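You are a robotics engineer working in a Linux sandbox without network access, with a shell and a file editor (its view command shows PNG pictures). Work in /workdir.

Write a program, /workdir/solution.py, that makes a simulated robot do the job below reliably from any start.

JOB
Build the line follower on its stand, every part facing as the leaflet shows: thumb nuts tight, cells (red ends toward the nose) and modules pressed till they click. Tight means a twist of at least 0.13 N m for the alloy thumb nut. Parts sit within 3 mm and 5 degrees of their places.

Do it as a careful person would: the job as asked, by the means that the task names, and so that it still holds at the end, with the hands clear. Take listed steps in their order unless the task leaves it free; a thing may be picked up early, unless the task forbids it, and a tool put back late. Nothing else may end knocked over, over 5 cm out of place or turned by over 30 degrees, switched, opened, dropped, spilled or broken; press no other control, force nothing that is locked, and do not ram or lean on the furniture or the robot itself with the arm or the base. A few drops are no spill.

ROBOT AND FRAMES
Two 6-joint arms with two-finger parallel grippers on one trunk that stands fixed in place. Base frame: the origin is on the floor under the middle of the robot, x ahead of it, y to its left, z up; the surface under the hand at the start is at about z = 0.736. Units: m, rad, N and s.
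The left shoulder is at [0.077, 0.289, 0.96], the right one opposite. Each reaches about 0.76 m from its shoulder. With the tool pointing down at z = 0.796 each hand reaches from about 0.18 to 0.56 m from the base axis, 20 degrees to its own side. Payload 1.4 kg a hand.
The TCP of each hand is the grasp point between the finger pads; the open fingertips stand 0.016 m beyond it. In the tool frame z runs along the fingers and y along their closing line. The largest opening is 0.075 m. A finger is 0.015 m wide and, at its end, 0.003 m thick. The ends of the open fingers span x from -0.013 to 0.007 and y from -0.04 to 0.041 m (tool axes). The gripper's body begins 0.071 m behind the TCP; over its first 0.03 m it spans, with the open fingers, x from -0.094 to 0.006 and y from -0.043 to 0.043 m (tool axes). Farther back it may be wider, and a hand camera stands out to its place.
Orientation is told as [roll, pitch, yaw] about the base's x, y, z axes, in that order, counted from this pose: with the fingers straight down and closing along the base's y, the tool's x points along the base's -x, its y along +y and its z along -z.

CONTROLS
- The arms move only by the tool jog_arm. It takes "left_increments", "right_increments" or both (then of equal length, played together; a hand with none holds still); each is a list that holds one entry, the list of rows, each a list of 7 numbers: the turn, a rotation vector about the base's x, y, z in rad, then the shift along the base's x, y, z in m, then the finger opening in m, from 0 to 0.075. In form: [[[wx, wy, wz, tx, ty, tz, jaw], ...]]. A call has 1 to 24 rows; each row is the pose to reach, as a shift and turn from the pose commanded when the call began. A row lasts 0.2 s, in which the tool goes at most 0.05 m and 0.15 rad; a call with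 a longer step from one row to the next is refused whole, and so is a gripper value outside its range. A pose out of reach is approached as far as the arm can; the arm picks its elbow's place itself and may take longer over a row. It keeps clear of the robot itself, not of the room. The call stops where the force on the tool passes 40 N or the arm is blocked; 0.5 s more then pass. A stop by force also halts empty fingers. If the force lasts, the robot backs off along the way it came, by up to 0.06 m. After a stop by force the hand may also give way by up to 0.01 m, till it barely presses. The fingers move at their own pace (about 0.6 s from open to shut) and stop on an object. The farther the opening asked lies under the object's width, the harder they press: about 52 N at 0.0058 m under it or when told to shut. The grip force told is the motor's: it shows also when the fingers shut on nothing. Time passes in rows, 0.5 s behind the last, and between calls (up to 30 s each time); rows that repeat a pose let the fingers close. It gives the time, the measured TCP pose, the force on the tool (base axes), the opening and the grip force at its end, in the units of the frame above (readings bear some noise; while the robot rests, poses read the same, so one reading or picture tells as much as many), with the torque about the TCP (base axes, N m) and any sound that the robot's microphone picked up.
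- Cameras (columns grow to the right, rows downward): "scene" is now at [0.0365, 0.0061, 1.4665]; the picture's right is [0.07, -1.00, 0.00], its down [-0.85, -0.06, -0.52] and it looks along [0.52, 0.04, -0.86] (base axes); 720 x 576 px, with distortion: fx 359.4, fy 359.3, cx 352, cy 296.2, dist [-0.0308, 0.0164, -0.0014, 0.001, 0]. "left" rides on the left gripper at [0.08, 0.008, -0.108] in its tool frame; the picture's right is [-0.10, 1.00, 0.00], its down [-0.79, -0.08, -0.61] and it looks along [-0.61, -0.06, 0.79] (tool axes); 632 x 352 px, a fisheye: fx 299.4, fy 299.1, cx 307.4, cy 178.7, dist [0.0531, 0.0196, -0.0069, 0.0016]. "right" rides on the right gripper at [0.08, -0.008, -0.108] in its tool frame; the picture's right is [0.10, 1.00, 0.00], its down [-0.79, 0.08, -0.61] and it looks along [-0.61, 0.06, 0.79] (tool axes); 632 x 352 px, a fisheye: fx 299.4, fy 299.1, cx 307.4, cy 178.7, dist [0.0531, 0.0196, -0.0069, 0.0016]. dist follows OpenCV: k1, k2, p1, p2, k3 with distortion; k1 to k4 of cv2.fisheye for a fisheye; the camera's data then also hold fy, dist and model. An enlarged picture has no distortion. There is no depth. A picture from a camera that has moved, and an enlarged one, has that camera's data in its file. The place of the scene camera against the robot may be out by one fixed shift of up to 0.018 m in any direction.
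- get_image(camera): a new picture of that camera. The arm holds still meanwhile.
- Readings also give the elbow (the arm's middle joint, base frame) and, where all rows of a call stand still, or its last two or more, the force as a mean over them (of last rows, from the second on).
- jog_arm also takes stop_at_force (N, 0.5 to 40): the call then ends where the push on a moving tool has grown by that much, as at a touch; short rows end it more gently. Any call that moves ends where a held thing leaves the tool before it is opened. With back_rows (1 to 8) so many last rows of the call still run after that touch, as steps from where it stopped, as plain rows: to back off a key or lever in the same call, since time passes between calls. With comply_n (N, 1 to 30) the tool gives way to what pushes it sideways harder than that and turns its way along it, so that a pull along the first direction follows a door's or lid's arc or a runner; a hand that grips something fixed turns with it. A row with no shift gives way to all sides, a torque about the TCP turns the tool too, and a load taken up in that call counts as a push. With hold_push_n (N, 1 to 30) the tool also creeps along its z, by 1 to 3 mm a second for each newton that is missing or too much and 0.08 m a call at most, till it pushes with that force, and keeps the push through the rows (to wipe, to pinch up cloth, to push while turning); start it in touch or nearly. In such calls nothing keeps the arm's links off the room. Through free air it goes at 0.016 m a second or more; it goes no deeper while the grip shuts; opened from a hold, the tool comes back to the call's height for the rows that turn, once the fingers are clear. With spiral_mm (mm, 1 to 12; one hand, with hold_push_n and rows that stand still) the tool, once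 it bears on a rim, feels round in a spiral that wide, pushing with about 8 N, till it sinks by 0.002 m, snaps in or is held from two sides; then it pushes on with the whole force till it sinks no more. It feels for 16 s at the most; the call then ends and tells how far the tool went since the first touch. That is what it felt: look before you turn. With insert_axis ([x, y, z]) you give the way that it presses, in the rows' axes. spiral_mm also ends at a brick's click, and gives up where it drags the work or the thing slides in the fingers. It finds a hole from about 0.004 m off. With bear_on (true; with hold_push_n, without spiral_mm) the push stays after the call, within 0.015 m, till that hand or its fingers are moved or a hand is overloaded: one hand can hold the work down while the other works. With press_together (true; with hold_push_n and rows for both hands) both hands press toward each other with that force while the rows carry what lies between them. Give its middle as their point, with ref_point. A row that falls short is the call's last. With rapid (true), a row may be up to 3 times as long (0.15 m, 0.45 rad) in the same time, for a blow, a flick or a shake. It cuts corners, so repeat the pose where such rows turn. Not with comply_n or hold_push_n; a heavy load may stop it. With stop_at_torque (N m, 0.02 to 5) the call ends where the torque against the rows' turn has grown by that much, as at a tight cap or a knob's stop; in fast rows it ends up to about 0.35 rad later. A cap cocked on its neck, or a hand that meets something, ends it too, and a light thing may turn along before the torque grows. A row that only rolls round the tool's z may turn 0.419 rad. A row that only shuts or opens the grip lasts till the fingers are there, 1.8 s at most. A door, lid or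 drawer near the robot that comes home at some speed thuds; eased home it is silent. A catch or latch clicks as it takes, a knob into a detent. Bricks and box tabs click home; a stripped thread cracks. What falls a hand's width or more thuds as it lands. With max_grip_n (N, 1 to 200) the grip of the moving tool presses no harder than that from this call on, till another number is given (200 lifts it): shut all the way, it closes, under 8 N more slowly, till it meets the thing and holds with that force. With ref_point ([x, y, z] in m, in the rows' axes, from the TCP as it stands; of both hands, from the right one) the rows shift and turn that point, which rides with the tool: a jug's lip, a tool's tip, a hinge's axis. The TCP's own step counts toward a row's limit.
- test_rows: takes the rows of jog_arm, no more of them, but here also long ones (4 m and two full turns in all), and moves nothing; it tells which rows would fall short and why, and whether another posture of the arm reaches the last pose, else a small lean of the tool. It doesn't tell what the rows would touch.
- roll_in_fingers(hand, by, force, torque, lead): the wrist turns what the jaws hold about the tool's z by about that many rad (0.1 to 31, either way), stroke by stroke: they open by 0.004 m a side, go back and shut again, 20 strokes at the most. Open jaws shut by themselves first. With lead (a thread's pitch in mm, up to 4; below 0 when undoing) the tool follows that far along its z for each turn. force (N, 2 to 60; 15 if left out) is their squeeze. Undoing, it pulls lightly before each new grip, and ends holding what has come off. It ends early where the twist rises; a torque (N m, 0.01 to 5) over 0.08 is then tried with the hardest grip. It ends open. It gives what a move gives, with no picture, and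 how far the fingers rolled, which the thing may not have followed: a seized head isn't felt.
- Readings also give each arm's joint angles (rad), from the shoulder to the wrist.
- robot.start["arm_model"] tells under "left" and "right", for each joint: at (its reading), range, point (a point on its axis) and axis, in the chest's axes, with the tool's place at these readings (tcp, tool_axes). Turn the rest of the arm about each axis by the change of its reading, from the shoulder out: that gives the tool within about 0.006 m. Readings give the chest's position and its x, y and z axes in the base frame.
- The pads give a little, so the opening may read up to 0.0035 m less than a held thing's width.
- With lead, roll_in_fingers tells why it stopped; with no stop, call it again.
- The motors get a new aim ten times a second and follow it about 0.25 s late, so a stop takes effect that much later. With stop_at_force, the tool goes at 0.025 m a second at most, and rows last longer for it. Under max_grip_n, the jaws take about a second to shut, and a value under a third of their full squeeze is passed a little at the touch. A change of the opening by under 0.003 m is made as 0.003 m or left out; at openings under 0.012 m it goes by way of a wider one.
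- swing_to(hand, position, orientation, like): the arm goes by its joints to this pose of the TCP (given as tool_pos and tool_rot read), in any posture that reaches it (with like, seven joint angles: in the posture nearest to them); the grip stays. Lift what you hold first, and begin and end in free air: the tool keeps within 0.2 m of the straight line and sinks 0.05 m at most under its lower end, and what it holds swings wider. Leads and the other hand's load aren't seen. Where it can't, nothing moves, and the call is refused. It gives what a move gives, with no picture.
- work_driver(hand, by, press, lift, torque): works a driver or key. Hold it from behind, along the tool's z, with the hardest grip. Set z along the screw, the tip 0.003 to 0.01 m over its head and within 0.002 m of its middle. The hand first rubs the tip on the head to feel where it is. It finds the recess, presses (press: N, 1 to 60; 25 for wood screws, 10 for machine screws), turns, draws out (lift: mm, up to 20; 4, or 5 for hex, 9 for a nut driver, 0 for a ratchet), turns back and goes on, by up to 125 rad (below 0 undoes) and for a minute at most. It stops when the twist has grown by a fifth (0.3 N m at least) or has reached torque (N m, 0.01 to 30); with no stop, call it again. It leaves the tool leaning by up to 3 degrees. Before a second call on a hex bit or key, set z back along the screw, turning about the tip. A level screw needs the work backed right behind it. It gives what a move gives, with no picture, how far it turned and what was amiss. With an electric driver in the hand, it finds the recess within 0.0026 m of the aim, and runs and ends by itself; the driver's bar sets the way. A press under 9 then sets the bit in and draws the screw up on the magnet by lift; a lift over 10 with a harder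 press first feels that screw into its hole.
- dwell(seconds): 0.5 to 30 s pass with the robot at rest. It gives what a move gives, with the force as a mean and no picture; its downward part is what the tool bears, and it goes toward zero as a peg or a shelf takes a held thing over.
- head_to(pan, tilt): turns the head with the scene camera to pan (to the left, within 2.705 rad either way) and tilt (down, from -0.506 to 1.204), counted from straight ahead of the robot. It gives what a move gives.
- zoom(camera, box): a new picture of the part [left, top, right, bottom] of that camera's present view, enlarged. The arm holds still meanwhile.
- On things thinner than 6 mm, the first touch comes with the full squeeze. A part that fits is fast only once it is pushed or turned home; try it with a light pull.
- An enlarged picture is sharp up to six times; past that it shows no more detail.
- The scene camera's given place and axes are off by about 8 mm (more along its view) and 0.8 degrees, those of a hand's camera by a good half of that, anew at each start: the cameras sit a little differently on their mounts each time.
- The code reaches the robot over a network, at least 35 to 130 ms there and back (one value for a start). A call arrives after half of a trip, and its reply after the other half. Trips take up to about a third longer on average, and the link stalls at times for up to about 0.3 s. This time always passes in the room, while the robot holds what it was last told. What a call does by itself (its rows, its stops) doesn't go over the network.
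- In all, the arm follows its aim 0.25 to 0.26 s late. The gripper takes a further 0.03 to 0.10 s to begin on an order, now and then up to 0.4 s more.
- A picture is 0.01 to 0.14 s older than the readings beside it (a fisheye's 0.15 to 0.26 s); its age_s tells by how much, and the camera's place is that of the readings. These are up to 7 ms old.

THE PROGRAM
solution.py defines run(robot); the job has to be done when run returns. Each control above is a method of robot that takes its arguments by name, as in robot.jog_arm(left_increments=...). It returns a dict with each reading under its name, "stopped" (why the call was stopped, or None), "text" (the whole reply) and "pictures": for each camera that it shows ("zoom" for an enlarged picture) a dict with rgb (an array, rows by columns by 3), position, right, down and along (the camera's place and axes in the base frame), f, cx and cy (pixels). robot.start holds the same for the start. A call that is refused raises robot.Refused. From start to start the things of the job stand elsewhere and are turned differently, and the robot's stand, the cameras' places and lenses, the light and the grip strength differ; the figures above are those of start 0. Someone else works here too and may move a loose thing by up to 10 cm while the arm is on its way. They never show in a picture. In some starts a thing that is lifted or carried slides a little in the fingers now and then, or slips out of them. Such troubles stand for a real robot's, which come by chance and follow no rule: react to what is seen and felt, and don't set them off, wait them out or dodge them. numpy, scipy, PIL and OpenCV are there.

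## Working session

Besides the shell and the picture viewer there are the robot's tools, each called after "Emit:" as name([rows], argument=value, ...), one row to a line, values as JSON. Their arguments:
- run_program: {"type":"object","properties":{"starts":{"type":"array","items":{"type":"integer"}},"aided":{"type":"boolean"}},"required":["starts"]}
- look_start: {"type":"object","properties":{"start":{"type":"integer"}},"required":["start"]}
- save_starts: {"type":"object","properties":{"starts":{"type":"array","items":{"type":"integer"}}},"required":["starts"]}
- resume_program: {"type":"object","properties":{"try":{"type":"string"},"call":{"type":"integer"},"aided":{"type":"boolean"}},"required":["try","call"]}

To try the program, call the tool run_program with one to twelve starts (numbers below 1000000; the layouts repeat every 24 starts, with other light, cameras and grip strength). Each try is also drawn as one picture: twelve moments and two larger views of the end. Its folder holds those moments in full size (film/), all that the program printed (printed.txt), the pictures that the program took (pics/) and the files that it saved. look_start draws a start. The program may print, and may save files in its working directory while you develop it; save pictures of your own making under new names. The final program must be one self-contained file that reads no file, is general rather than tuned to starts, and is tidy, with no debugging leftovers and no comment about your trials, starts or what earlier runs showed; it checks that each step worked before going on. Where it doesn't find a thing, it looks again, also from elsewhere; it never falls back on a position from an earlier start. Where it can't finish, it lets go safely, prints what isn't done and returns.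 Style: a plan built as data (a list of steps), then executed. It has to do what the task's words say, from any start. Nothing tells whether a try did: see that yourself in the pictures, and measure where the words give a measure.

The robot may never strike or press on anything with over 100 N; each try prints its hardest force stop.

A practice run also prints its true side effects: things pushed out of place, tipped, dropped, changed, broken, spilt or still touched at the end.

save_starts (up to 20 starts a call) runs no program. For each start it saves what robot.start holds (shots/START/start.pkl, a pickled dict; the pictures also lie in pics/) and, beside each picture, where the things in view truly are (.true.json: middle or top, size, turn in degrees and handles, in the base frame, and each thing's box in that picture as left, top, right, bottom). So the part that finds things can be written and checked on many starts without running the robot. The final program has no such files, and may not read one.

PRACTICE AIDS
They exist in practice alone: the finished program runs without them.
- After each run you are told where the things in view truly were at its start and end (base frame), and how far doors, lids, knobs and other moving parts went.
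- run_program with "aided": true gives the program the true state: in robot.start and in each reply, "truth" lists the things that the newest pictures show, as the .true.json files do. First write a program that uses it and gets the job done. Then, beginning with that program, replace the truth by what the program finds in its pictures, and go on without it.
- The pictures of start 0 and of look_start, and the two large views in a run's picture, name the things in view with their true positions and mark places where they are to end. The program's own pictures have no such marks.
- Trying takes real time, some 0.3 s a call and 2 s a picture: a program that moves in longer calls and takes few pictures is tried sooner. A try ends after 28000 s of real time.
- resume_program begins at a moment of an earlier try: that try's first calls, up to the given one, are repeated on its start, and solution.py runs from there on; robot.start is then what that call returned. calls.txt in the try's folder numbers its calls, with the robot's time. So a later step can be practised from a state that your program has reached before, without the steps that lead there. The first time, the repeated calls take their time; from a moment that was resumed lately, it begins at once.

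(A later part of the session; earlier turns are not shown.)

Emit:
run_program(starts=[100,101,102,103,104,105,106,107,108,109,110,111])

```text
start 100: the program ran to its end; ended at 1543 s after 835 calls; force stops 0; side effects: none; picture: runs/053_start100/film.png
truly, at the start (base frame, m): drive unit middle [0.498, 0.417, 0.792], turned -83.0 degrees; drive unit middle [0.51, 0.317, 0.792], turned -83.0 degrees; clamp bar middle [0.452, 0.489, 0.775], turned -83.0 degrees; upper deck middle [0.613, -0.162, 0.776], turned -83.0 degrees; lithium cell middle [0.395, 0.561, 0.757], turned 138.0 degrees; line sensor middle [0.43, 0.038, 0.767], turned -167.0 degrees; lithium cell middle [0.423, 0.299, 0.769], turned -83.0 degrees; line sensor middle [0.376, -0.014, 0.755], turned -110.0 degrees; alloy thumb nut middle [0.643, -0.054, 0.766], turned 178.0 degrees; alloy thumb nut middle [0.54, -0.364, 0.754], turned -123.0 degrees; alloy thumb nut middle [0.502, -0.262, 0.766], turned 56.0 degrees; controller board middle [0.415, -0.303, 0.755], turned 0.0 degrees; driver module middle [0.631, -0.281, 0.769], turned -55.0 degrees; buzzer module middle [0.459, -0.313, 0.769], turned 0.0 degrees; range sensor middle [0.387, -0.254, 0.756], turned -99.0 degrees; robot chassis middle [0.517, 0.1, 0.797], turned -83.0 degrees
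truly, at the end (base frame, m): drive unit middle [0.571, -0.009, 0.796], turned 96.0 degrees; drive unit middle [0.49, -0.019, 0.796], turned -84.0 degrees; clamp bar middle [0.53, -0.014, 0.811], turned -82.0 degrees; upper deck middle [0.518, 0.088, 0.818], turned -83.0 degrees; lithium cell middle [0.536, 0.09, 0.795], turned -83.0 degrees; line sensor middle [0.475, 0.21, 0.793], turned 97.0 degrees; lithium cell middle [0.501, 0.086, 0.795], turned -84.0 degrees; line sensor middle [0.533, 0.216, 0.793], turned 96.0 degrees; alloy thumb nut middle [0.511, 0.148, 0.823], turned 176.0 degrees; alloy thumb nut middle [0.525, 0.028, 0.823], turned -148.0 degrees; alloy thumb nut middle [0.53, -0.013, 0.82], turned -149.0 degrees; controller board middle [0.521, 0.059, 0.826], turned -84.0 degrees; driver module middle [0.518, 0.09, 0.828], turned -83.0 degrees; buzzer module middle [0.515, 0.119, 0.828], turned 96.0 degrees; range sensor middle [0.508, 0.177, 0.802], turned -83.0 degrees

start 101: the program ran to its end; ended at 1361 s after 750 calls; force stops 0; side effects: none; picture: runs/053_start101/film.png
truly, at the start (base frame, m): drive unit middle [0.511, 0.385, 0.788], turned -87.0 degrees; drive unit middle [0.516, 0.285, 0.788], turned -87.0 degrees; clamp bar middle [0.47, 0.46, 0.771], turned -87.0 degrees; upper deck middle [0.586, -0.201, 0.773], turned -87.0 degrees; lithium cell middle [0.374, 0.367, 0.765], turned 135.0 degrees; line sensor middle [0.643, -0.069, 0.763], turned -170.0 degrees; lithium cell middle [0.607, 0.117, 0.765], turned 60.0 degrees; line sensor middle [0.45, -0.265, 0.763], turned 32.0 degrees; alloy thumb nut middle [0.366, -0.11, 0.75], turned 22.0 degrees; alloy thumb nut middle [0.526, -0.395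, 0.75], turned 18.0 degrees; controller board middle [0.502, -0.226, 0.763], turned -167.0 degrees; driver module middle [0.587, -0.312, 0.765], turned -141.0 degrees; buzzer module middle [0.324, -0.287, 0.752], turned 39.0 degrees; range sensor middle [0.422, -0.366, 0.764], turned -97.0 degrees; robot chassis middle [0.508, 0.067, 0.793], turned -87.0 degrees; robot board middle [0.623, 0.071, 0.764], turned -87.0 degrees
truly, at the end (base frame, m): drive unit middle [0.554, -0.046, 0.793], turned 92.0 degrees; drive unit middle [0.472, -0.049, 0.792], turned -87.0 degrees; clamp bar middle [0.512, -0.047, 0.808], turned -87.0 degrees; upper deck middle [0.509, 0.055, 0.815], turned -88.0 degrees; lithium cell middle [0.526, 0.055, 0.791], turned -88.0 degrees; line sensor middle [0.533, 0.182, 0.79], turned 92.0 degrees; lithium cell middle [0.491, 0.054, 0.791], turned -88.0 degrees; line sensor middle [0.475, 0.179, 0.79], turned -88.0 degrees; alloy thumb nut middle [0.511, -0.005, 0.819], turned -62.0 degrees; alloy thumb nut middle [0.506, 0.115, 0.819], turned 6.0 degrees; alloy thumb nut middle [0.513, -0.047, 0.817], turned 60.0 degrees; controller board middle [0.509, 0.026, 0.823], turned -88.0 degrees; driver module middle [0.509, 0.057, 0.825], turned -88.0 degrees; buzzer module middle [0.508, 0.086, 0.825], turned -88.0 degrees; range sensor middle [0.505, 0.145, 0.798], turned -88.0 degrees

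start 102: the program ran to its end; ended at 1890 s after 1040 calls; force stops 0; side effects: none; picture: runs/053_start102/film.png
truly, at the start (base frame, m): drive unit middle [0.523, 0.401, 0.782], turned -85.0 degrees; drive unit middle [0.532, 0.301, 0.782], turned -85.0 degrees; clamp bar middle [0.479, 0.474, 0.764], turned -85.0 degrees; upper deck middle [0.621, -0.181, 0.766], turned -85.0 degrees; lithium cell middle [0.402, 0.137, 0.758], turned 81.0 degrees; line sensor middle [0.474, -0.114, 0.756], turned 27.0 degrees; lithium cell middle [0.61, 0.29, 0.758], turned 107.0 degrees; line sensor middle [0.398, -0.135, 0.744], turned -136.0 degrees; alloy thumb nut middle [0.65, -0.039, 0.755], turned -162.0 degrees; alloy thumb nut middle [0.377, -0.009, 0.743], turned -70.0 degrees; alloy thumb nut middle [0.444, -0.034, 0.755], turned -1.0 degrees; controller board middle [0.487, -0.351, 0.756], turned -112.0 degrees; driver module middle [0.534, -0.251, 0.758], turned 23.0 degrees; buzzer module middle [0.521, -0.166, 0.759], turned -117.0 degrees; range sensor middle [0.465, -0.221, 0.757], turned 144.0 degrees; robot chassis middle [0.533, 0.083, 0.787], turned -85.0 degrees
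truly, at the end (base frame, m): drive unit middle [0.584, -0.027, 0.786], turned 95.0 degrees; drive unit middle [0.502, -0.034, 0.785], turned -85.0 degrees; clamp bar middle [0.542, -0.031, 0.801], turned 94.0 degrees; upper deck middle [0.534, 0.072, 0.808], turned -85.0 degrees; lithium cell middle [0.551, 0.073, 0.784], turned -85.0 degrees; line sensor middle [0.474, -0.114, 0.756], turned 27.0 degrees; lithium cell middle [0.516, 0.07, 0.784], turned -86.0 degrees; line sensor middle [0.398, -0.135, 0.744], turned -136.0 degrees; alloy thumb nut middle [0.542, -0.03, 0.81], turned -39.0 degrees; alloy thumb nut middle [0.528, 0.131, 0.812], turned 52.0 degrees; alloy thumb nut middle [0.538, -0.01, 0.811], turned 17.0 degrees; controller board middle [0.487, -0.351, 0.756], turned -112.0 degrees; driver module middle [0.534, -0.251, 0.758], turned 23.0 degrees; buzzer module middle [0.521, -0.165, 0.759], turned -117.0 degrees; range sensor middle [0.465, -0.221, 0.757], turned 144.0 degrees
Stopped because no thumb nut is to be found. Not done: rear nut on the deck, buzzer, driver, controller, range sensor, far line sensor, near line sensor.

start 103: the program ran to its end; ended at 1463 s after 812 calls; force stops 0; side effects: none; picture: runs/053_start103/film.png
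truly, at the start (base frame, m): drive unit middle [0.455, 0.394, 0.78], turned -76.0 degrees; drive unit middle [0.478, 0.296, 0.78], turned -76.0 degrees; clamp bar middle [0.4, 0.46, 0.763], turned -77.0 degrees; upper deck middle [0.637, -0.168, 0.764], turned -77.0 degrees; lithium cell middle [0.355, 0.231, 0.757], turned 75.0 degrees; line sensor middle [0.641, 0.039, 0.755], turned -125.0 degrees; lithium cell middle [0.393, 0.268, 0.757], turned -77.0 degrees; line sensor middle [0.334, 0.078, 0.743], turned 69.0 degrees; alloy thumb nut middle [0.549, -0.125, 0.754], turned 1.0 degrees; alloy thumb nut middle [0.598, -0.375, 0.744], turned 79.0 degrees; alloy thumb nut middle [0.402, -0.163, 0.742], turned 131.0 degrees; controller board middle [0.603, -0.29, 0.755], turned -7.0 degrees; driver module middle [0.511, -0.377, 0.745], turned -80.0 degrees; buzzer module middle [0.464, -0.381, 0.745], turned 148.0 degrees; range sensor middle [0.658, -0.351, 0.744], turned 62.0 degrees
truly, at the end (base frame, m): drive unit middle [0.576, -0.02, 0.784], turned 103.0 degrees; drive unit middle [0.497, -0.038, 0.784], turned -77.0 degrees; clamp bar middle [0.536, -0.029, 0.799], turned -77.0 degrees; upper deck middle [0.513, 0.069, 0.806], turned -77.0 degrees; lithium cell middle [0.496, 0.066, 0.783], turned -77.0 degrees; line sensor middle [0.512, 0.199, 0.781], turned -77.0 degrees; lithium cell middle [0.53, 0.074, 0.783], turned -77.0 degrees; line sensor middle [0.456, 0.186, 0.781], turned 103.0 degrees; alloy thumb nut middle [0.537, -0.029, 0.808], turned -154.0 degrees; alloy thumb nut middle [0.499, 0.128, 0.811], turned -93.0 degrees; alloy thumb nut middle [0.527, 0.011, 0.811], turned -51.0 degrees; controller board middle [0.519, 0.041,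 0.814], turned -77.0 degrees; driver module middle [0.512, 0.071, 0.816], turned -77.0 degrees; buzzer module middle [0.506, 0.1, 0.816], turned -76.0 degrees; range sensor middle [0.492, 0.158, 0.79], turned -76.0 degrees

start 104: the program ran to its end; ended at 1739 s after 949 calls; force stops 0; side effects: none; picture: runs/053_start104/film.png
truly, at the start (base frame, m): drive unit middle [0.507, 0.421, 0.777], turned -84.0 degrees; drive unit middle [0.517, 0.321, 0.777], turned -84.0 degrees; clamp bar middle [0.462, 0.493, 0.76], turned -84.0 degrees; upper deck middle [0.615, -0.159, 0.761], turned -84.0 degrees; lithium cell middle [0.426, 0.56, 0.742], turned -106.0 degrees; line sensor middle [0.491, -0.077, 0.752], turned 140.0 degrees; lithium cell middle [0.43, 0.304, 0.754], turned -84.0 degrees; line sensor middle [0.674, -0.166, 0.752], turned -123.0 degrees; alloy thumb nut middle [0.611, 0.192, 0.751], turned -132.0 degrees; alloy thumb nut middle [0.422, 0.131, 0.751], turned 170.0 degrees; alloy thumb nut middle [0.431, -0.101, 0.751], turned -157.0 degrees; controller board middle [0.674, -0.347, 0.739], turned 136.0 degrees; driver module middle [0.518, -0.36, 0.739], turned -53.0 degrees; buzzer module middle [0.369, 0.043, 0.742], turned 178.0 degrees; range sensor middle [0.397, -0.228, 0.741], turned 162.0 degrees; robot chassis middle [0.522, 0.103, 0.782], turned -84.0 degrees
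truly, at the end (base frame, m): drive unit middle [0.574, -0.007, 0.781], turned 95.0 degrees; drive unit middle [0.493, -0.013, 0.781], turned -84.0 degrees; clamp bar middle [0.534, -0.01, 0.796], turned -86.0 degrees; upper deck middle [0.523, 0.092, 0.803], turned -85.0 degrees; lithium cell middle [0.506, 0.09, 0.78], turned -84.0 degrees; line sensor middle [0.54, 0.22, 0.778], turned 96.0 degrees; lithium cell middle [0.541, 0.093, 0.78], turned -85.0 degrees; line sensor middle [0.482, 0.214, 0.778], turned 97.0 degrees; alloy thumb nut middle [0.529, 0.032, 0.808], turned 158.0 degrees; alloy thumb nut middle [0.518, 0.151, 0.808], turned 157.0 degrees; alloy thumb nut middle [0.533, -0.01, 0.805], turned -64.0 degrees; controller board middle [0.526, 0.063, 0.811], turned -84.0 degrees; driver module middle [0.523, 0.094, 0.813], turned -85.0 degrees; buzzer module middle [0.52, 0.123, 0.813], turned 96.0 degrees; range sensor middle [0.515, 0.181, 0.787], turned -85.0 degrees

start 105: the program ran to its end; ended at 1656 s after 835 calls; force stops 0; side effects: none; picture: runs/053_start105/film.png
truly, at the start (base frame, m): drive unit middle [0.533, 0.276, 0.791], turned -90.0 degrees; drive unit middle [0.534, 0.176, 0.791], turned -90.0 degrees; clamp bar middle [0.495, 0.352, 0.774], turned -90.0 degrees; upper deck middle [0.584, -0.312, 0.775], turned -90.0 degrees; lithium cell middle [0.528, 0.426, 0.756], turned 21.0 degrees; line sensor middle [0.618, -0.117, 0.766], turned -115.0 degrees; lithium cell middle [0.633, 0.167, 0.768], turned -56.0 degrees; line sensor middle [0.636, -0.432, 0.766], turned -151.0 degrees; alloy thumb nut middle [0.562, -0.2, 0.765], turned 126.0 degrees; alloy thumb nut middle [0.406, -0.236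, 0.765], turned -30.0 degrees; alloy thumb nut middle [0.329, -0.041, 0.753], turned 143.0 degrees; controller board middle [0.42, -0.457, 0.766], turned -178.0 degrees; driver module middle [0.396, -0.147, 0.768], turned -122.0 degrees; buzzer module middle [0.651, -0.341, 0.768], turned 133.0 degrees; range sensor middle [0.382, -0.301, 0.764], turned -180.0 degrees
truly, at the end (base frame, m): drive unit middle [0.477, -0.156, 0.795], turned -90.0 degrees; drive unit middle [0.559, -0.155, 0.795], turned 90.0 degrees; clamp bar middle [0.518, -0.155, 0.81], turned 90.0 degrees; upper deck middle [0.517, -0.054, 0.817], turned -90.0 degrees; lithium cell middle [0.535, -0.053, 0.794], turned -90.0 degrees; line sensor middle [0.488, 0.073, 0.792], turned -90.0 degrees; lithium cell middle [0.5, -0.053, 0.794], turned -90.0 degrees; line sensor middle [0.546, 0.073, 0.792], turned -90.0 degrees; alloy thumb nut middle [0.518, -0.113, 0.822], turned 93.0 degrees; alloy thumb nut middle [0.518, -0.155, 0.819], turned -90.0 degrees; alloy thumb nut middle [0.518, 0.007, 0.822], turned -111.0 degrees; controller board middle [0.517, -0.083, 0.825], turned -90.0 degrees; driver module middle [0.517, -0.052, 0.827], turned -90.0 degrees; buzzer module middle [0.517, -0.023, 0.827], turned -90.0 degrees; range sensor middle [0.517, 0.037, 0.801], turned -89.0 degrees

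start 106: the program ran to its end; ended at 1550 s after 795 calls; force stops 0; side effects: none; picture: runs/053_start106/film.png
truly, at the start (base frame, m): drive unit middle [0.466, 0.317, 0.791], turned -80.0 degrees; drive unit middle [0.483, 0.219, 0.791], turned -80.0 degrees; clamp bar middle [0.415, 0.386, 0.774], turned -80.0 degrees; upper deck middle [0.614, -0.254, 0.775], turned -80.0 degrees; lithium cell middle [0.335, 0.424, 0.764], turned 118.0 degrees; line sensor middle [0.622, -0.088, 0.766], turned -166.0 degrees; lithium cell middle [0.391, 0.139, 0.768], turned -73.0 degrees; line sensor middle [0.634, -0.387, 0.766], turned -73.0 degrees; alloy thumb nut middle [0.476, -0.202, 0.765], turned 177.0 degrees; alloy thumb nut middle [0.293, -0.031, 0.753], turned 128.0 degrees; alloy thumb nut middle [0.398, -0.051, 0.765], turned -153.0 degrees; controller board middle [0.394, -0.157, 0.763], turned 102.0 degrees; driver module middle [0.389, -0.277, 0.756], turned -24.0 degrees; buzzer module middle [0.679, -0.231, 0.768], turned 148.0 degrees; range sensor middle [0.582, -0.441, 0.755], turned 101.0 degrees
truly, at the end (base frame, m): drive unit middle [0.563, -0.103, 0.795], turned 100.0 degrees; drive unit middle [0.483, -0.117, 0.795], turned -80.0 degrees; clamp bar middle [0.523, -0.11, 0.81], turned -81.0 degrees; upper deck middle [0.505, -0.009, 0.817], turned -80.0 degrees; lithium cell middle [0.488, -0.013, 0.794], turned -81.0 degrees; line sensor middle [0.513, 0.119, 0.792], turned -81.0 degrees; lithium cell middle [0.523, -0.007, 0.794], turned -80.0 degrees; line sensor middle [0.455, 0.109, 0.792], turned -79.0 degrees; alloy thumb nut middle [0.522, -0.11, 0.819], turned 82.0 degrees; alloy thumb nut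 middle [0.495, 0.049, 0.822], turned 165.0 degrees; alloy thumb nut middle [0.515, -0.069, 0.822], turned 175.0 degrees; controller board middle [0.51, -0.038, 0.825], turned -79.0 degrees; driver module middle [0.505, -0.008, 0.827], turned -79.0 degrees; buzzer module middle [0.5, 0.021, 0.827], turned 100.0 degrees; range sensor middle [0.49, 0.079, 0.801], turned -80.0 degrees

start 107: the program ran to its end; ended at 1581 s after 838 calls; force stops 0; side effects: none; picture: runs/053_start107/film.png
truly, at the start (base frame, m): drive unit middle [0.643, 0.293, 0.792], turned -101.0 degrees; drive unit middle [0.624, 0.195, 0.792], turned -101.0 degrees; clamp bar middle [0.621, 0.376, 0.775], turned -101.0 degrees; upper deck middle [0.576, -0.293, 0.776], turned -101.0 degrees; lithium cell middle [0.469, 0.245, 0.765], turned 180.0 degrees; line sensor middle [0.631, -0.162, 0.767], turned -106.0 degrees; lithium cell middle [0.535, 0.204, 0.769], turned -101.0 degrees; line sensor middle [0.399, -0.116, 0.755], turned 143.0 degrees; alloy thumb nut middle [0.487, 0.039, 0.766], turned -165.0 degrees; alloy thumb nut middle [0.449, -0.018, 0.766], turned -130.0 degrees; alloy thumb nut middle [0.252, -0.238, 0.754], turned 53.0 degrees; controller board middle [0.424, -0.47, 0.755], turned 103.0 degrees; driver module middle [0.481, -0.253, 0.769], turned -53.0 degrees; buzzer module middle [0.535, -0.472, 0.757], turned -93.0 degrees; range sensor middle [0.367, -0.217, 0.756], turned 24.0 degrees
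truly, at the end (base frame, m): drive unit middle [0.583, -0.134, 0.796], turned 79.0 degrees; drive unit middle [0.503, -0.119, 0.796], turned -101.0 degrees; clamp bar middle [0.542, -0.126, 0.811], turned 79.0 degrees; upper deck middle [0.562, -0.026, 0.818], turned -100.0 degrees; lithium cell middle [0.579, -0.029, 0.795], turned -101.0 degrees; line sensor middle [0.614, 0.092, 0.793], turned -101.0 degrees; lithium cell middle [0.545, -0.023, 0.795], turned -101.0 degrees; line sensor middle [0.557, 0.103, 0.793], turned 80.0 degrees; alloy thumb nut middle [0.551, -0.085, 0.823], turned 145.0 degrees; alloy thumb nut middle [0.573, 0.033, 0.823], turned 134.0 degrees; alloy thumb nut middle [0.543, -0.126, 0.82], turned 38.0 degrees; controller board middle [0.557, -0.054, 0.826], turned -102.0 degrees; driver module middle [0.563, -0.024, 0.828], turned -100.0 degrees; buzzer module middle [0.568, 0.005, 0.828], turned -101.0 degrees; range sensor middle [0.579, 0.062, 0.802], turned -101.0 degrees

start 108: the program ran to its end; ended at 1499 s after 808 calls; force stops 0; side effects: none; picture: runs/053_start108/film.png
truly, at the start (base frame, m): drive unit middle [0.47, 0.47, 0.778], turned -82.0 degrees; drive unit middle [0.483, 0.371, 0.778], turned -82.0 degrees; clamp bar middle [0.422, 0.541, 0.761], turned -82.0 degrees; upper deck middle [0.598, -0.106, 0.762], turned -82.0 degrees; lithium cell middle [0.395, 0.635, 0.743], turned 73.0 degrees; line sensor middle [0.446, -0.031, 0.753], turned -82.0 degrees; lithium cell middle [0.587, 0.363, 0.755], turned 76.0 degrees; line sensor middle [0.651, -0.199, 0.753], turned -152.0 degrees; alloy thumb nut middle [0.594, 0.145, 0.752], turned -96.0 degrees; alloy thumb nut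 middle [0.513, -0.158, 0.752], turned -167.0 degrees; alloy thumb nut middle [0.367, -0.098, 0.74], turned -113.0 degrees; controller board middle [0.412, -0.262, 0.749], turned -88.0 degrees; driver module middle [0.569, -0.238, 0.755], turned -52.0 degrees; buzzer module middle [0.556, -0.177, 0.755], turned -75.0 degrees; range sensor middle [0.483, -0.277, 0.754], turned -78.0 degrees
truly, at the end (base frame, m): drive unit middle [0.553, 0.047, 0.782], turned 98.0 degrees; drive unit middle [0.472, 0.035, 0.782], turned -82.0 degrees; clamp bar middle [0.512, 0.041, 0.797], turned -80.0 degrees; upper deck middle [0.498, 0.141, 0.804], turned -82.0 degrees; lithium cell middle [0.515, 0.144, 0.781], turned -82.0 degrees; line sensor middle [0.509, 0.271, 0.78], turned -82.0 degrees; lithium cell middle [0.481, 0.139, 0.781], turned -82.0 degrees; line sensor middle [0.451, 0.262, 0.78], turned 98.0 degrees; alloy thumb nut middle [0.489, 0.201, 0.809], turned -137.0 degrees; alloy thumb nut middle [0.506, 0.082, 0.809], turned -10.0 degrees; alloy thumb nut middle [0.512, 0.041, 0.806], turned -112.0 degrees; controller board middle [0.502, 0.112, 0.812], turned -82.0 degrees; driver module middle [0.498, 0.143, 0.814], turned -82.0 degrees; buzzer module middle [0.494, 0.172, 0.815], turned -81.0 degrees; range sensor middle [0.485, 0.231, 0.788], turned -82.0 degrees

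start 109: the program ran to its end; ended at 1856 s after 967 calls; force stops 0; side effects: none; picture: runs/053_start109/film.png
truly, at the start (base frame, m): drive unit middle [0.625, 0.2, 0.79], turned -101.0 degrees; drive unit middle [0.605, 0.102, 0.79], turned -101.0 degrees; clamp bar middle [0.603, 0.283, 0.773], turned -101.0 degrees; upper deck middle [0.555, -0.385, 0.774], turned -101.0 degrees; lithium cell middle [0.437, -0.033, 0.767], turned -89.0 degrees; line sensor middle [0.434, -0.283, 0.765], turned 94.0 degrees; lithium cell middle [0.512, 0.088, 0.767], turned 65.0 degrees; line sensor middle [0.359, -0.152, 0.753], turned 131.0 degrees; alloy thumb nut middle [0.566, -0.287, 0.764], turned 103.0 degrees; alloy thumb nut middle [0.475, -0.408, 0.764], turned 96.0 degrees; alloy thumb nut middle [0.387, -0.556, 0.752], turned -94.0 degrees; controller board middle [0.507, -0.573, 0.752], turned -89.0 degrees; driver module middle [0.317, -0.515, 0.755], turned -116.0 degrees; buzzer module middle [0.368, -0.363, 0.767], turned 140.0 degrees; range sensor middle [0.337, -0.266, 0.754], turned 88.0 degrees; robot chassis middle [0.545, -0.107, 0.795], turned -101.0 degrees
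truly, at the end (base frame, m): drive unit middle [0.563, -0.226, 0.794], turned 79.0 degrees; drive unit middle [0.483, -0.21, 0.794], turned -101.0 degrees; clamp bar middle [0.523, -0.218, 0.809], turned -102.0 degrees; upper deck middle [0.543, -0.119, 0.816], turned -101.0 degrees; lithium cell middle [0.56, -0.122, 0.793], turned -101.0 degrees; line sensor middle [0.595, 0.0, 0.791], turned 79.0 degrees; lithium cell middle [0.526, -0.115, 0.793], turned -101.0 degrees; line sensor middle [0.539, 0.011, 0.791], turned -101.0 degrees; alloy thumb nut middle [0.531, -0.177, 0.821], turned 54.0 degrees; alloy thumb nut middle [0.523, -0.218, 0.818], turned -18.0 degrees; alloy thumb nut middle [0.554, -0.059, 0.821], turned -73.0 degrees; controller board middle [0.537, -0.147, 0.824], turned -101.0 degrees; driver module middle [0.543, -0.117, 0.826], turned -101.0 degrees; buzzer module middle [0.548, -0.089, 0.827], turned 79.0 degrees; range sensor middle [0.56, -0.03, 0.8], turned -100.0 degrees

start 110: the program ran to its end; ended at 1294 s after 718 calls; force stops 0; side effects: none; picture: runs/053_start110/film.png
truly, at the start (base frame, m): drive unit middle [0.53, 0.259, 0.783], turned -92.0 degrees; drive unit middle [0.526, 0.159, 0.783], turned -92.0 degrees; clamp bar middle [0.495, 0.337, 0.765], turned -92.0 degrees; upper deck middle [0.555, -0.331, 0.767], turned -92.0 degrees; lithium cell middle [0.611, 0.275, 0.759], turned 99.0 degrees; line sensor middle [0.614, -0.244, 0.757], turned 73.0 degrees; lithium cell middle [0.437, 0.154, 0.759], turned -92.0 degrees; line sensor middle [0.396, -0.292, 0.757], turned 2.0 degrees; alloy thumb nut middle [0.407, -0.125, 0.756], turned -168.0 degrees; alloy thumb nut middle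 [0.324, -0.164, 0.744], turned -118.0 degrees; alloy thumb nut middle [0.64, -0.312, 0.756], turned 157.0 degrees; controller board middle [0.408, -0.48, 0.757], turned 136.0 degrees; driver module middle [0.491, -0.466, 0.759], turned -48.0 degrees; buzzer module middle [0.335, -0.313, 0.747], turned -156.0 degrees; range sensor middle [0.547, -0.506, 0.751], turned -90.0 degrees; robot chassis middle [0.5, -0.057, 0.787], turned -92.0 degrees
truly, at the end (base frame, m): drive unit middle [0.537, -0.173, 0.787], turned 87.0 degrees; drive unit middle [0.455, -0.169, 0.786], turned -92.0 degrees; clamp bar middle [0.496, -0.171, 0.802], turned 87.0 degrees; upper deck middle [0.499, -0.07, 0.809], turned -92.0 degrees; lithium cell middle [0.482, -0.068, 0.785], turned -92.0 degrees; line sensor middle [0.476, 0.058, 0.784], turned 89.0 degrees; lithium cell middle [0.517, -0.07, 0.785], turned -92.0 degrees; line sensor middle [0.533, 0.056, 0.784], turned -92.0 degrees; alloy thumb nut middle [0.502, -0.009, 0.813], turned -151.0 degrees; alloy thumb nut middle [0.496, -0.171, 0.811], turned 88.0 degrees; alloy thumb nut middle [0.497, -0.129, 0.813], turned 134.0 degrees; controller board middle [0.498, -0.099, 0.817], turned -92.0 degrees; driver module middle [0.5, -0.068, 0.819], turned -92.0 degrees; buzzer module middle [0.5, -0.039, 0.819], turned -92.0 degrees; range sensor middle [0.503, 0.021, 0.792], turned -92.0 degrees

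start 111: the program ran to its end; ended at 1588 s after 815 calls; force stops 0; side effects: none; picture: runs/053_start111/film.png
truly, at the start (base frame, m): drive unit middle [0.491, 0.499, 0.782], turned -78.0 degrees; drive unit middle [0.511, 0.401, 0.782], turned -78.0 degrees; clamp bar middle [0.439, 0.567, 0.765], turned -79.0 degrees; upper deck middle [0.654, -0.068, 0.766], turned -79.0 degrees; lithium cell middle [0.357, 0.483, 0.759], turned -9.0 degrees; line sensor middle [0.535, 0.001, 0.757], turned -174.0 degrees; lithium cell middle [0.426, 0.376, 0.759], turned -79.0 degrees; line sensor middle [0.482, -0.147, 0.757], turned -15.0 degrees; alloy thumb nut middle [0.635, 0.154, 0.756], turned -15.0 degrees; alloy thumb nut middle [0.374, -0.043, 0.744], turned -6.0 degrees; alloy thumb nut middle [0.496, -0.276, 0.746], turned -7.0 degrees; controller board middle [0.632, -0.287, 0.745], turned -133.0 degrees; driver module middle [0.697, -0.238, 0.747], turned 9.0 degrees; buzzer module middle [0.743, -0.08, 0.759], turned -48.0 degrees; range sensor middle [0.431, -0.01, 0.751], turned -170.0 degrees
truly, at the end (base frame, m): drive unit middle [0.599, 0.081, 0.786], turned 101.0 degrees; drive unit middle [0.519, 0.065, 0.786], turned -79.0 degrees; clamp bar middle [0.559, 0.073, 0.801], turned -77.0 degrees; upper deck middle [0.539, 0.174, 0.808], turned -79.0 degrees; lithium cell middle [0.556, 0.177, 0.785], turned -79.0 degrees; line sensor middle [0.542, 0.303, 0.783], turned 101.0 degrees; lithium cell middle [0.521, 0.17, 0.785], turned -79.0 degrees; line sensor middle [0.485, 0.291, 0.783], turned -78.0 degrees; alloy thumb nut middle [0.527, 0.232, 0.813], turned -31.0 degrees; alloy thumb nut middle [0.559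, 0.073, 0.81], turned -29.0 degrees; alloy thumb nut middle [0.55, 0.115, 0.813], turned -48.0 degrees; controller board middle [0.544, 0.145, 0.816], turned -78.0 degrees; driver module middle [0.539, 0.176, 0.818], turned -79.0 degrees; buzzer module middle [0.533, 0.204, 0.818], turned -79.0 degrees; range sensor middle [0.521, 0.262, 0.792], turned -79.0 degrees
```

```bash
cd /workdir; ls runs | tail -15; ls runs/053_start102 | head; ls runs/053_start102/pics | wc -l; wc -l runs/053_start102/calls.txt; cat runs/053_start102/printed.txt | head; wc -l solution.py dev/src/*
```

```text
050_start93
050_start94
051_start72
053_start100
053_start101
053_start102
053_start103
053_start104
053_start105
053_start106
053_start107
053_start108
053_start109
053_start110
053_start111
calls.txt
film
film.png
pics
printed.txt
solution.py
798
1040 runs/053_start102/calls.txt
Stopped because no thumb nut is to be found. Not done: rear nut on the deck, buzzer, driver, controller, range sensor, far line sensor, near line sensor.
  2968 solution.py
   119 dev/src/a_math.py
    80 dev/src/b_solid.py
   213 dev/src/c_kit.py
   280 dev/src/d_vision.py
   367 dev/src/e_arm.py
   187 dev/src/f_eye.py
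   119 dev/src/g_room.py
   282 dev/src/g_sight.py
   175 dev/src/h_world.py
   166 dev/src/i_search.py
   280 dev/src/j_grips.py
   194 dev/src/k_handle.py
   196 dev/src/l_fit.py
   120 dev/src/m_nut.py
   218 dev/src/n_plan.py
  5964 total
```

View /workdir/runs/053_start102/film.png

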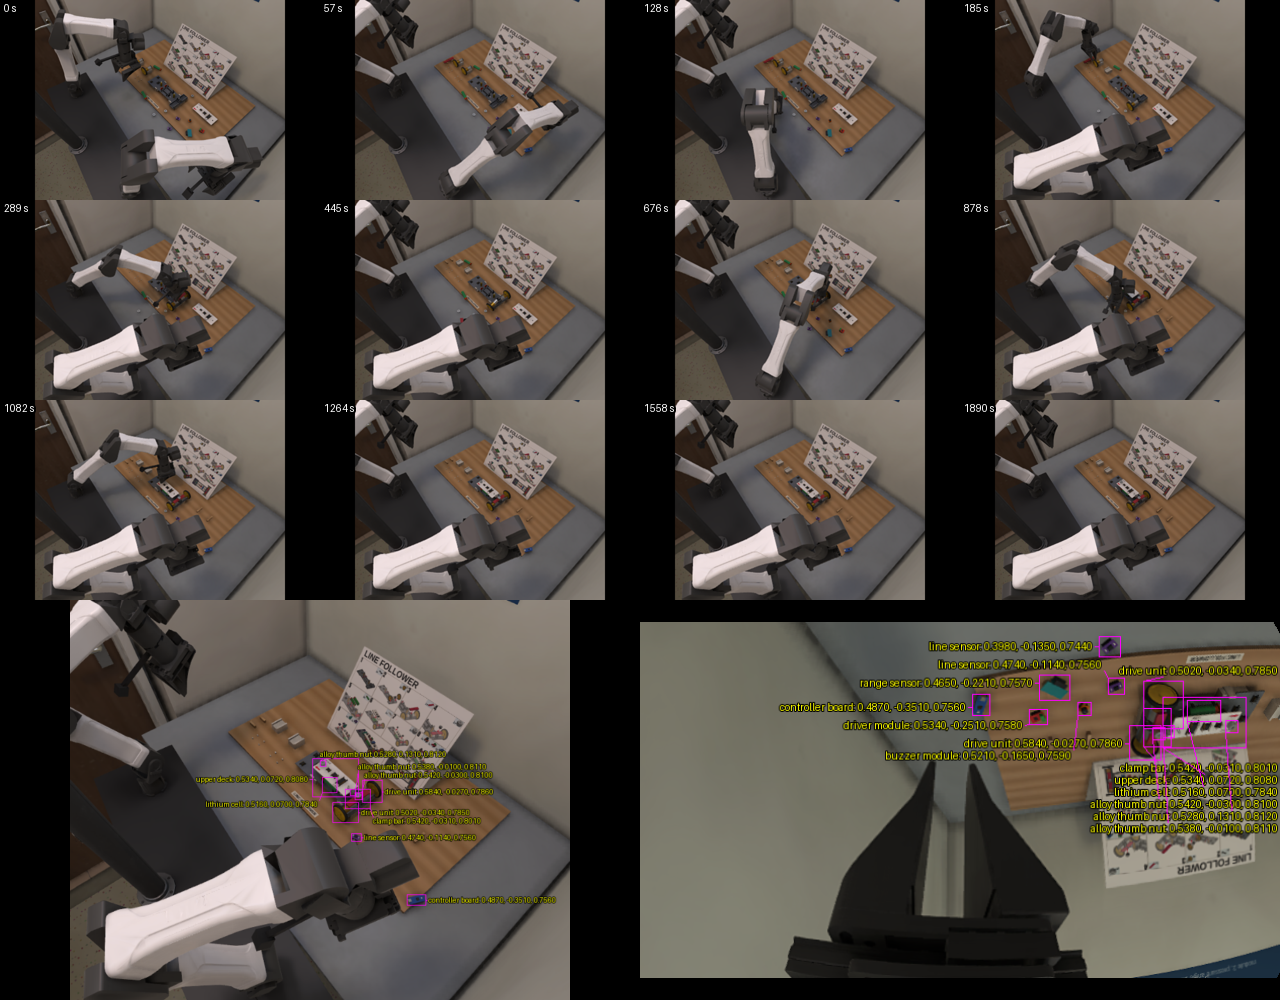

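```bash
cd /workdir; awk '{print}' runs/053_start102/calls.txt | cut -c1-170 | awk 'NR>=720 && NR<=860' | grep -v -E "zoom|head_to" | head -120
```

```text
721 1330.5 s jog_arm
722 1331.3 s swing_to
723 1333.8 s jog_arm
725 1337.1 s jog_arm
726 1337.9 s swing_to
727 1342.0 s jog_arm
730 1346.7 s jog_arm
732 1350.7 s jog_arm
736 1355.6 s jog_arm
740 1361.2 s jog_arm
745 1384.0 s jog_arm
746 1384.8 s swing_to
747 1388.0 s jog_arm
749 1392.0 s jog_arm
751 1395.7 s jog_arm
752 1396.5 s swing_to
753 1399.6 s jog_arm
756 1404.0 s jog_arm
758 1409.1 s jog_arm
761 1413.6 s jog_arm
765 1419.7 s jog_arm
766 1420.5 s swing_to
767 1423.6 s jog_arm
769 1427.5 s jog_arm
770 1428.3 s swing_to
771 1431.2 s jog_arm
774 1436.1 s jog_arm
775 1436.9 s swing_to
776 1439.4 s jog_arm
778 1442.6 s jog_arm
779 1443.5 s swing_to
780 1446.3 s jog_arm
782 1450.0 s jog_arm
783 1450.8 s swing_to
784 1454.9 s jog_arm
787 1458.1 s jog_arm
790 1462.9 s jog_arm
792 1467.4 s jog_arm
796 1471.2 s jog_arm
800 1476.5 s jog_arm
805 1481.7 s jog_arm
809 1486.9 s jog_arm
810 1487.7 s swing_to
811 1490.4 s jog_arm
815 1496.7 s jog_arm
818 1501.8 s jog_arm
822 1508.5 s jog_arm
823 1509.3 s swing_to
824 1512.8 s jog_arm
826 1516.3 s jog_arm
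833 1524.1 s jog_arm
834 1525.0 s swing_to
835 1527.4 s jog_arm
839 1533.2 s jog_arm
840 1534.0 s swing_to
841 1536.5 s jog_arm
843 1540.0 s jog_arm
845 1544.0 s jog_arm
846 1544.9 s swing_to
847 1547.8 s jog_arm
849 1552.9 s jog_arm
852 1558.4 s jog_arm
853 1559.2 s swing_to
854 1562.1 s jog_arm
856 1565.7 s jog_arm
860 1572.2 s jog_arm
```

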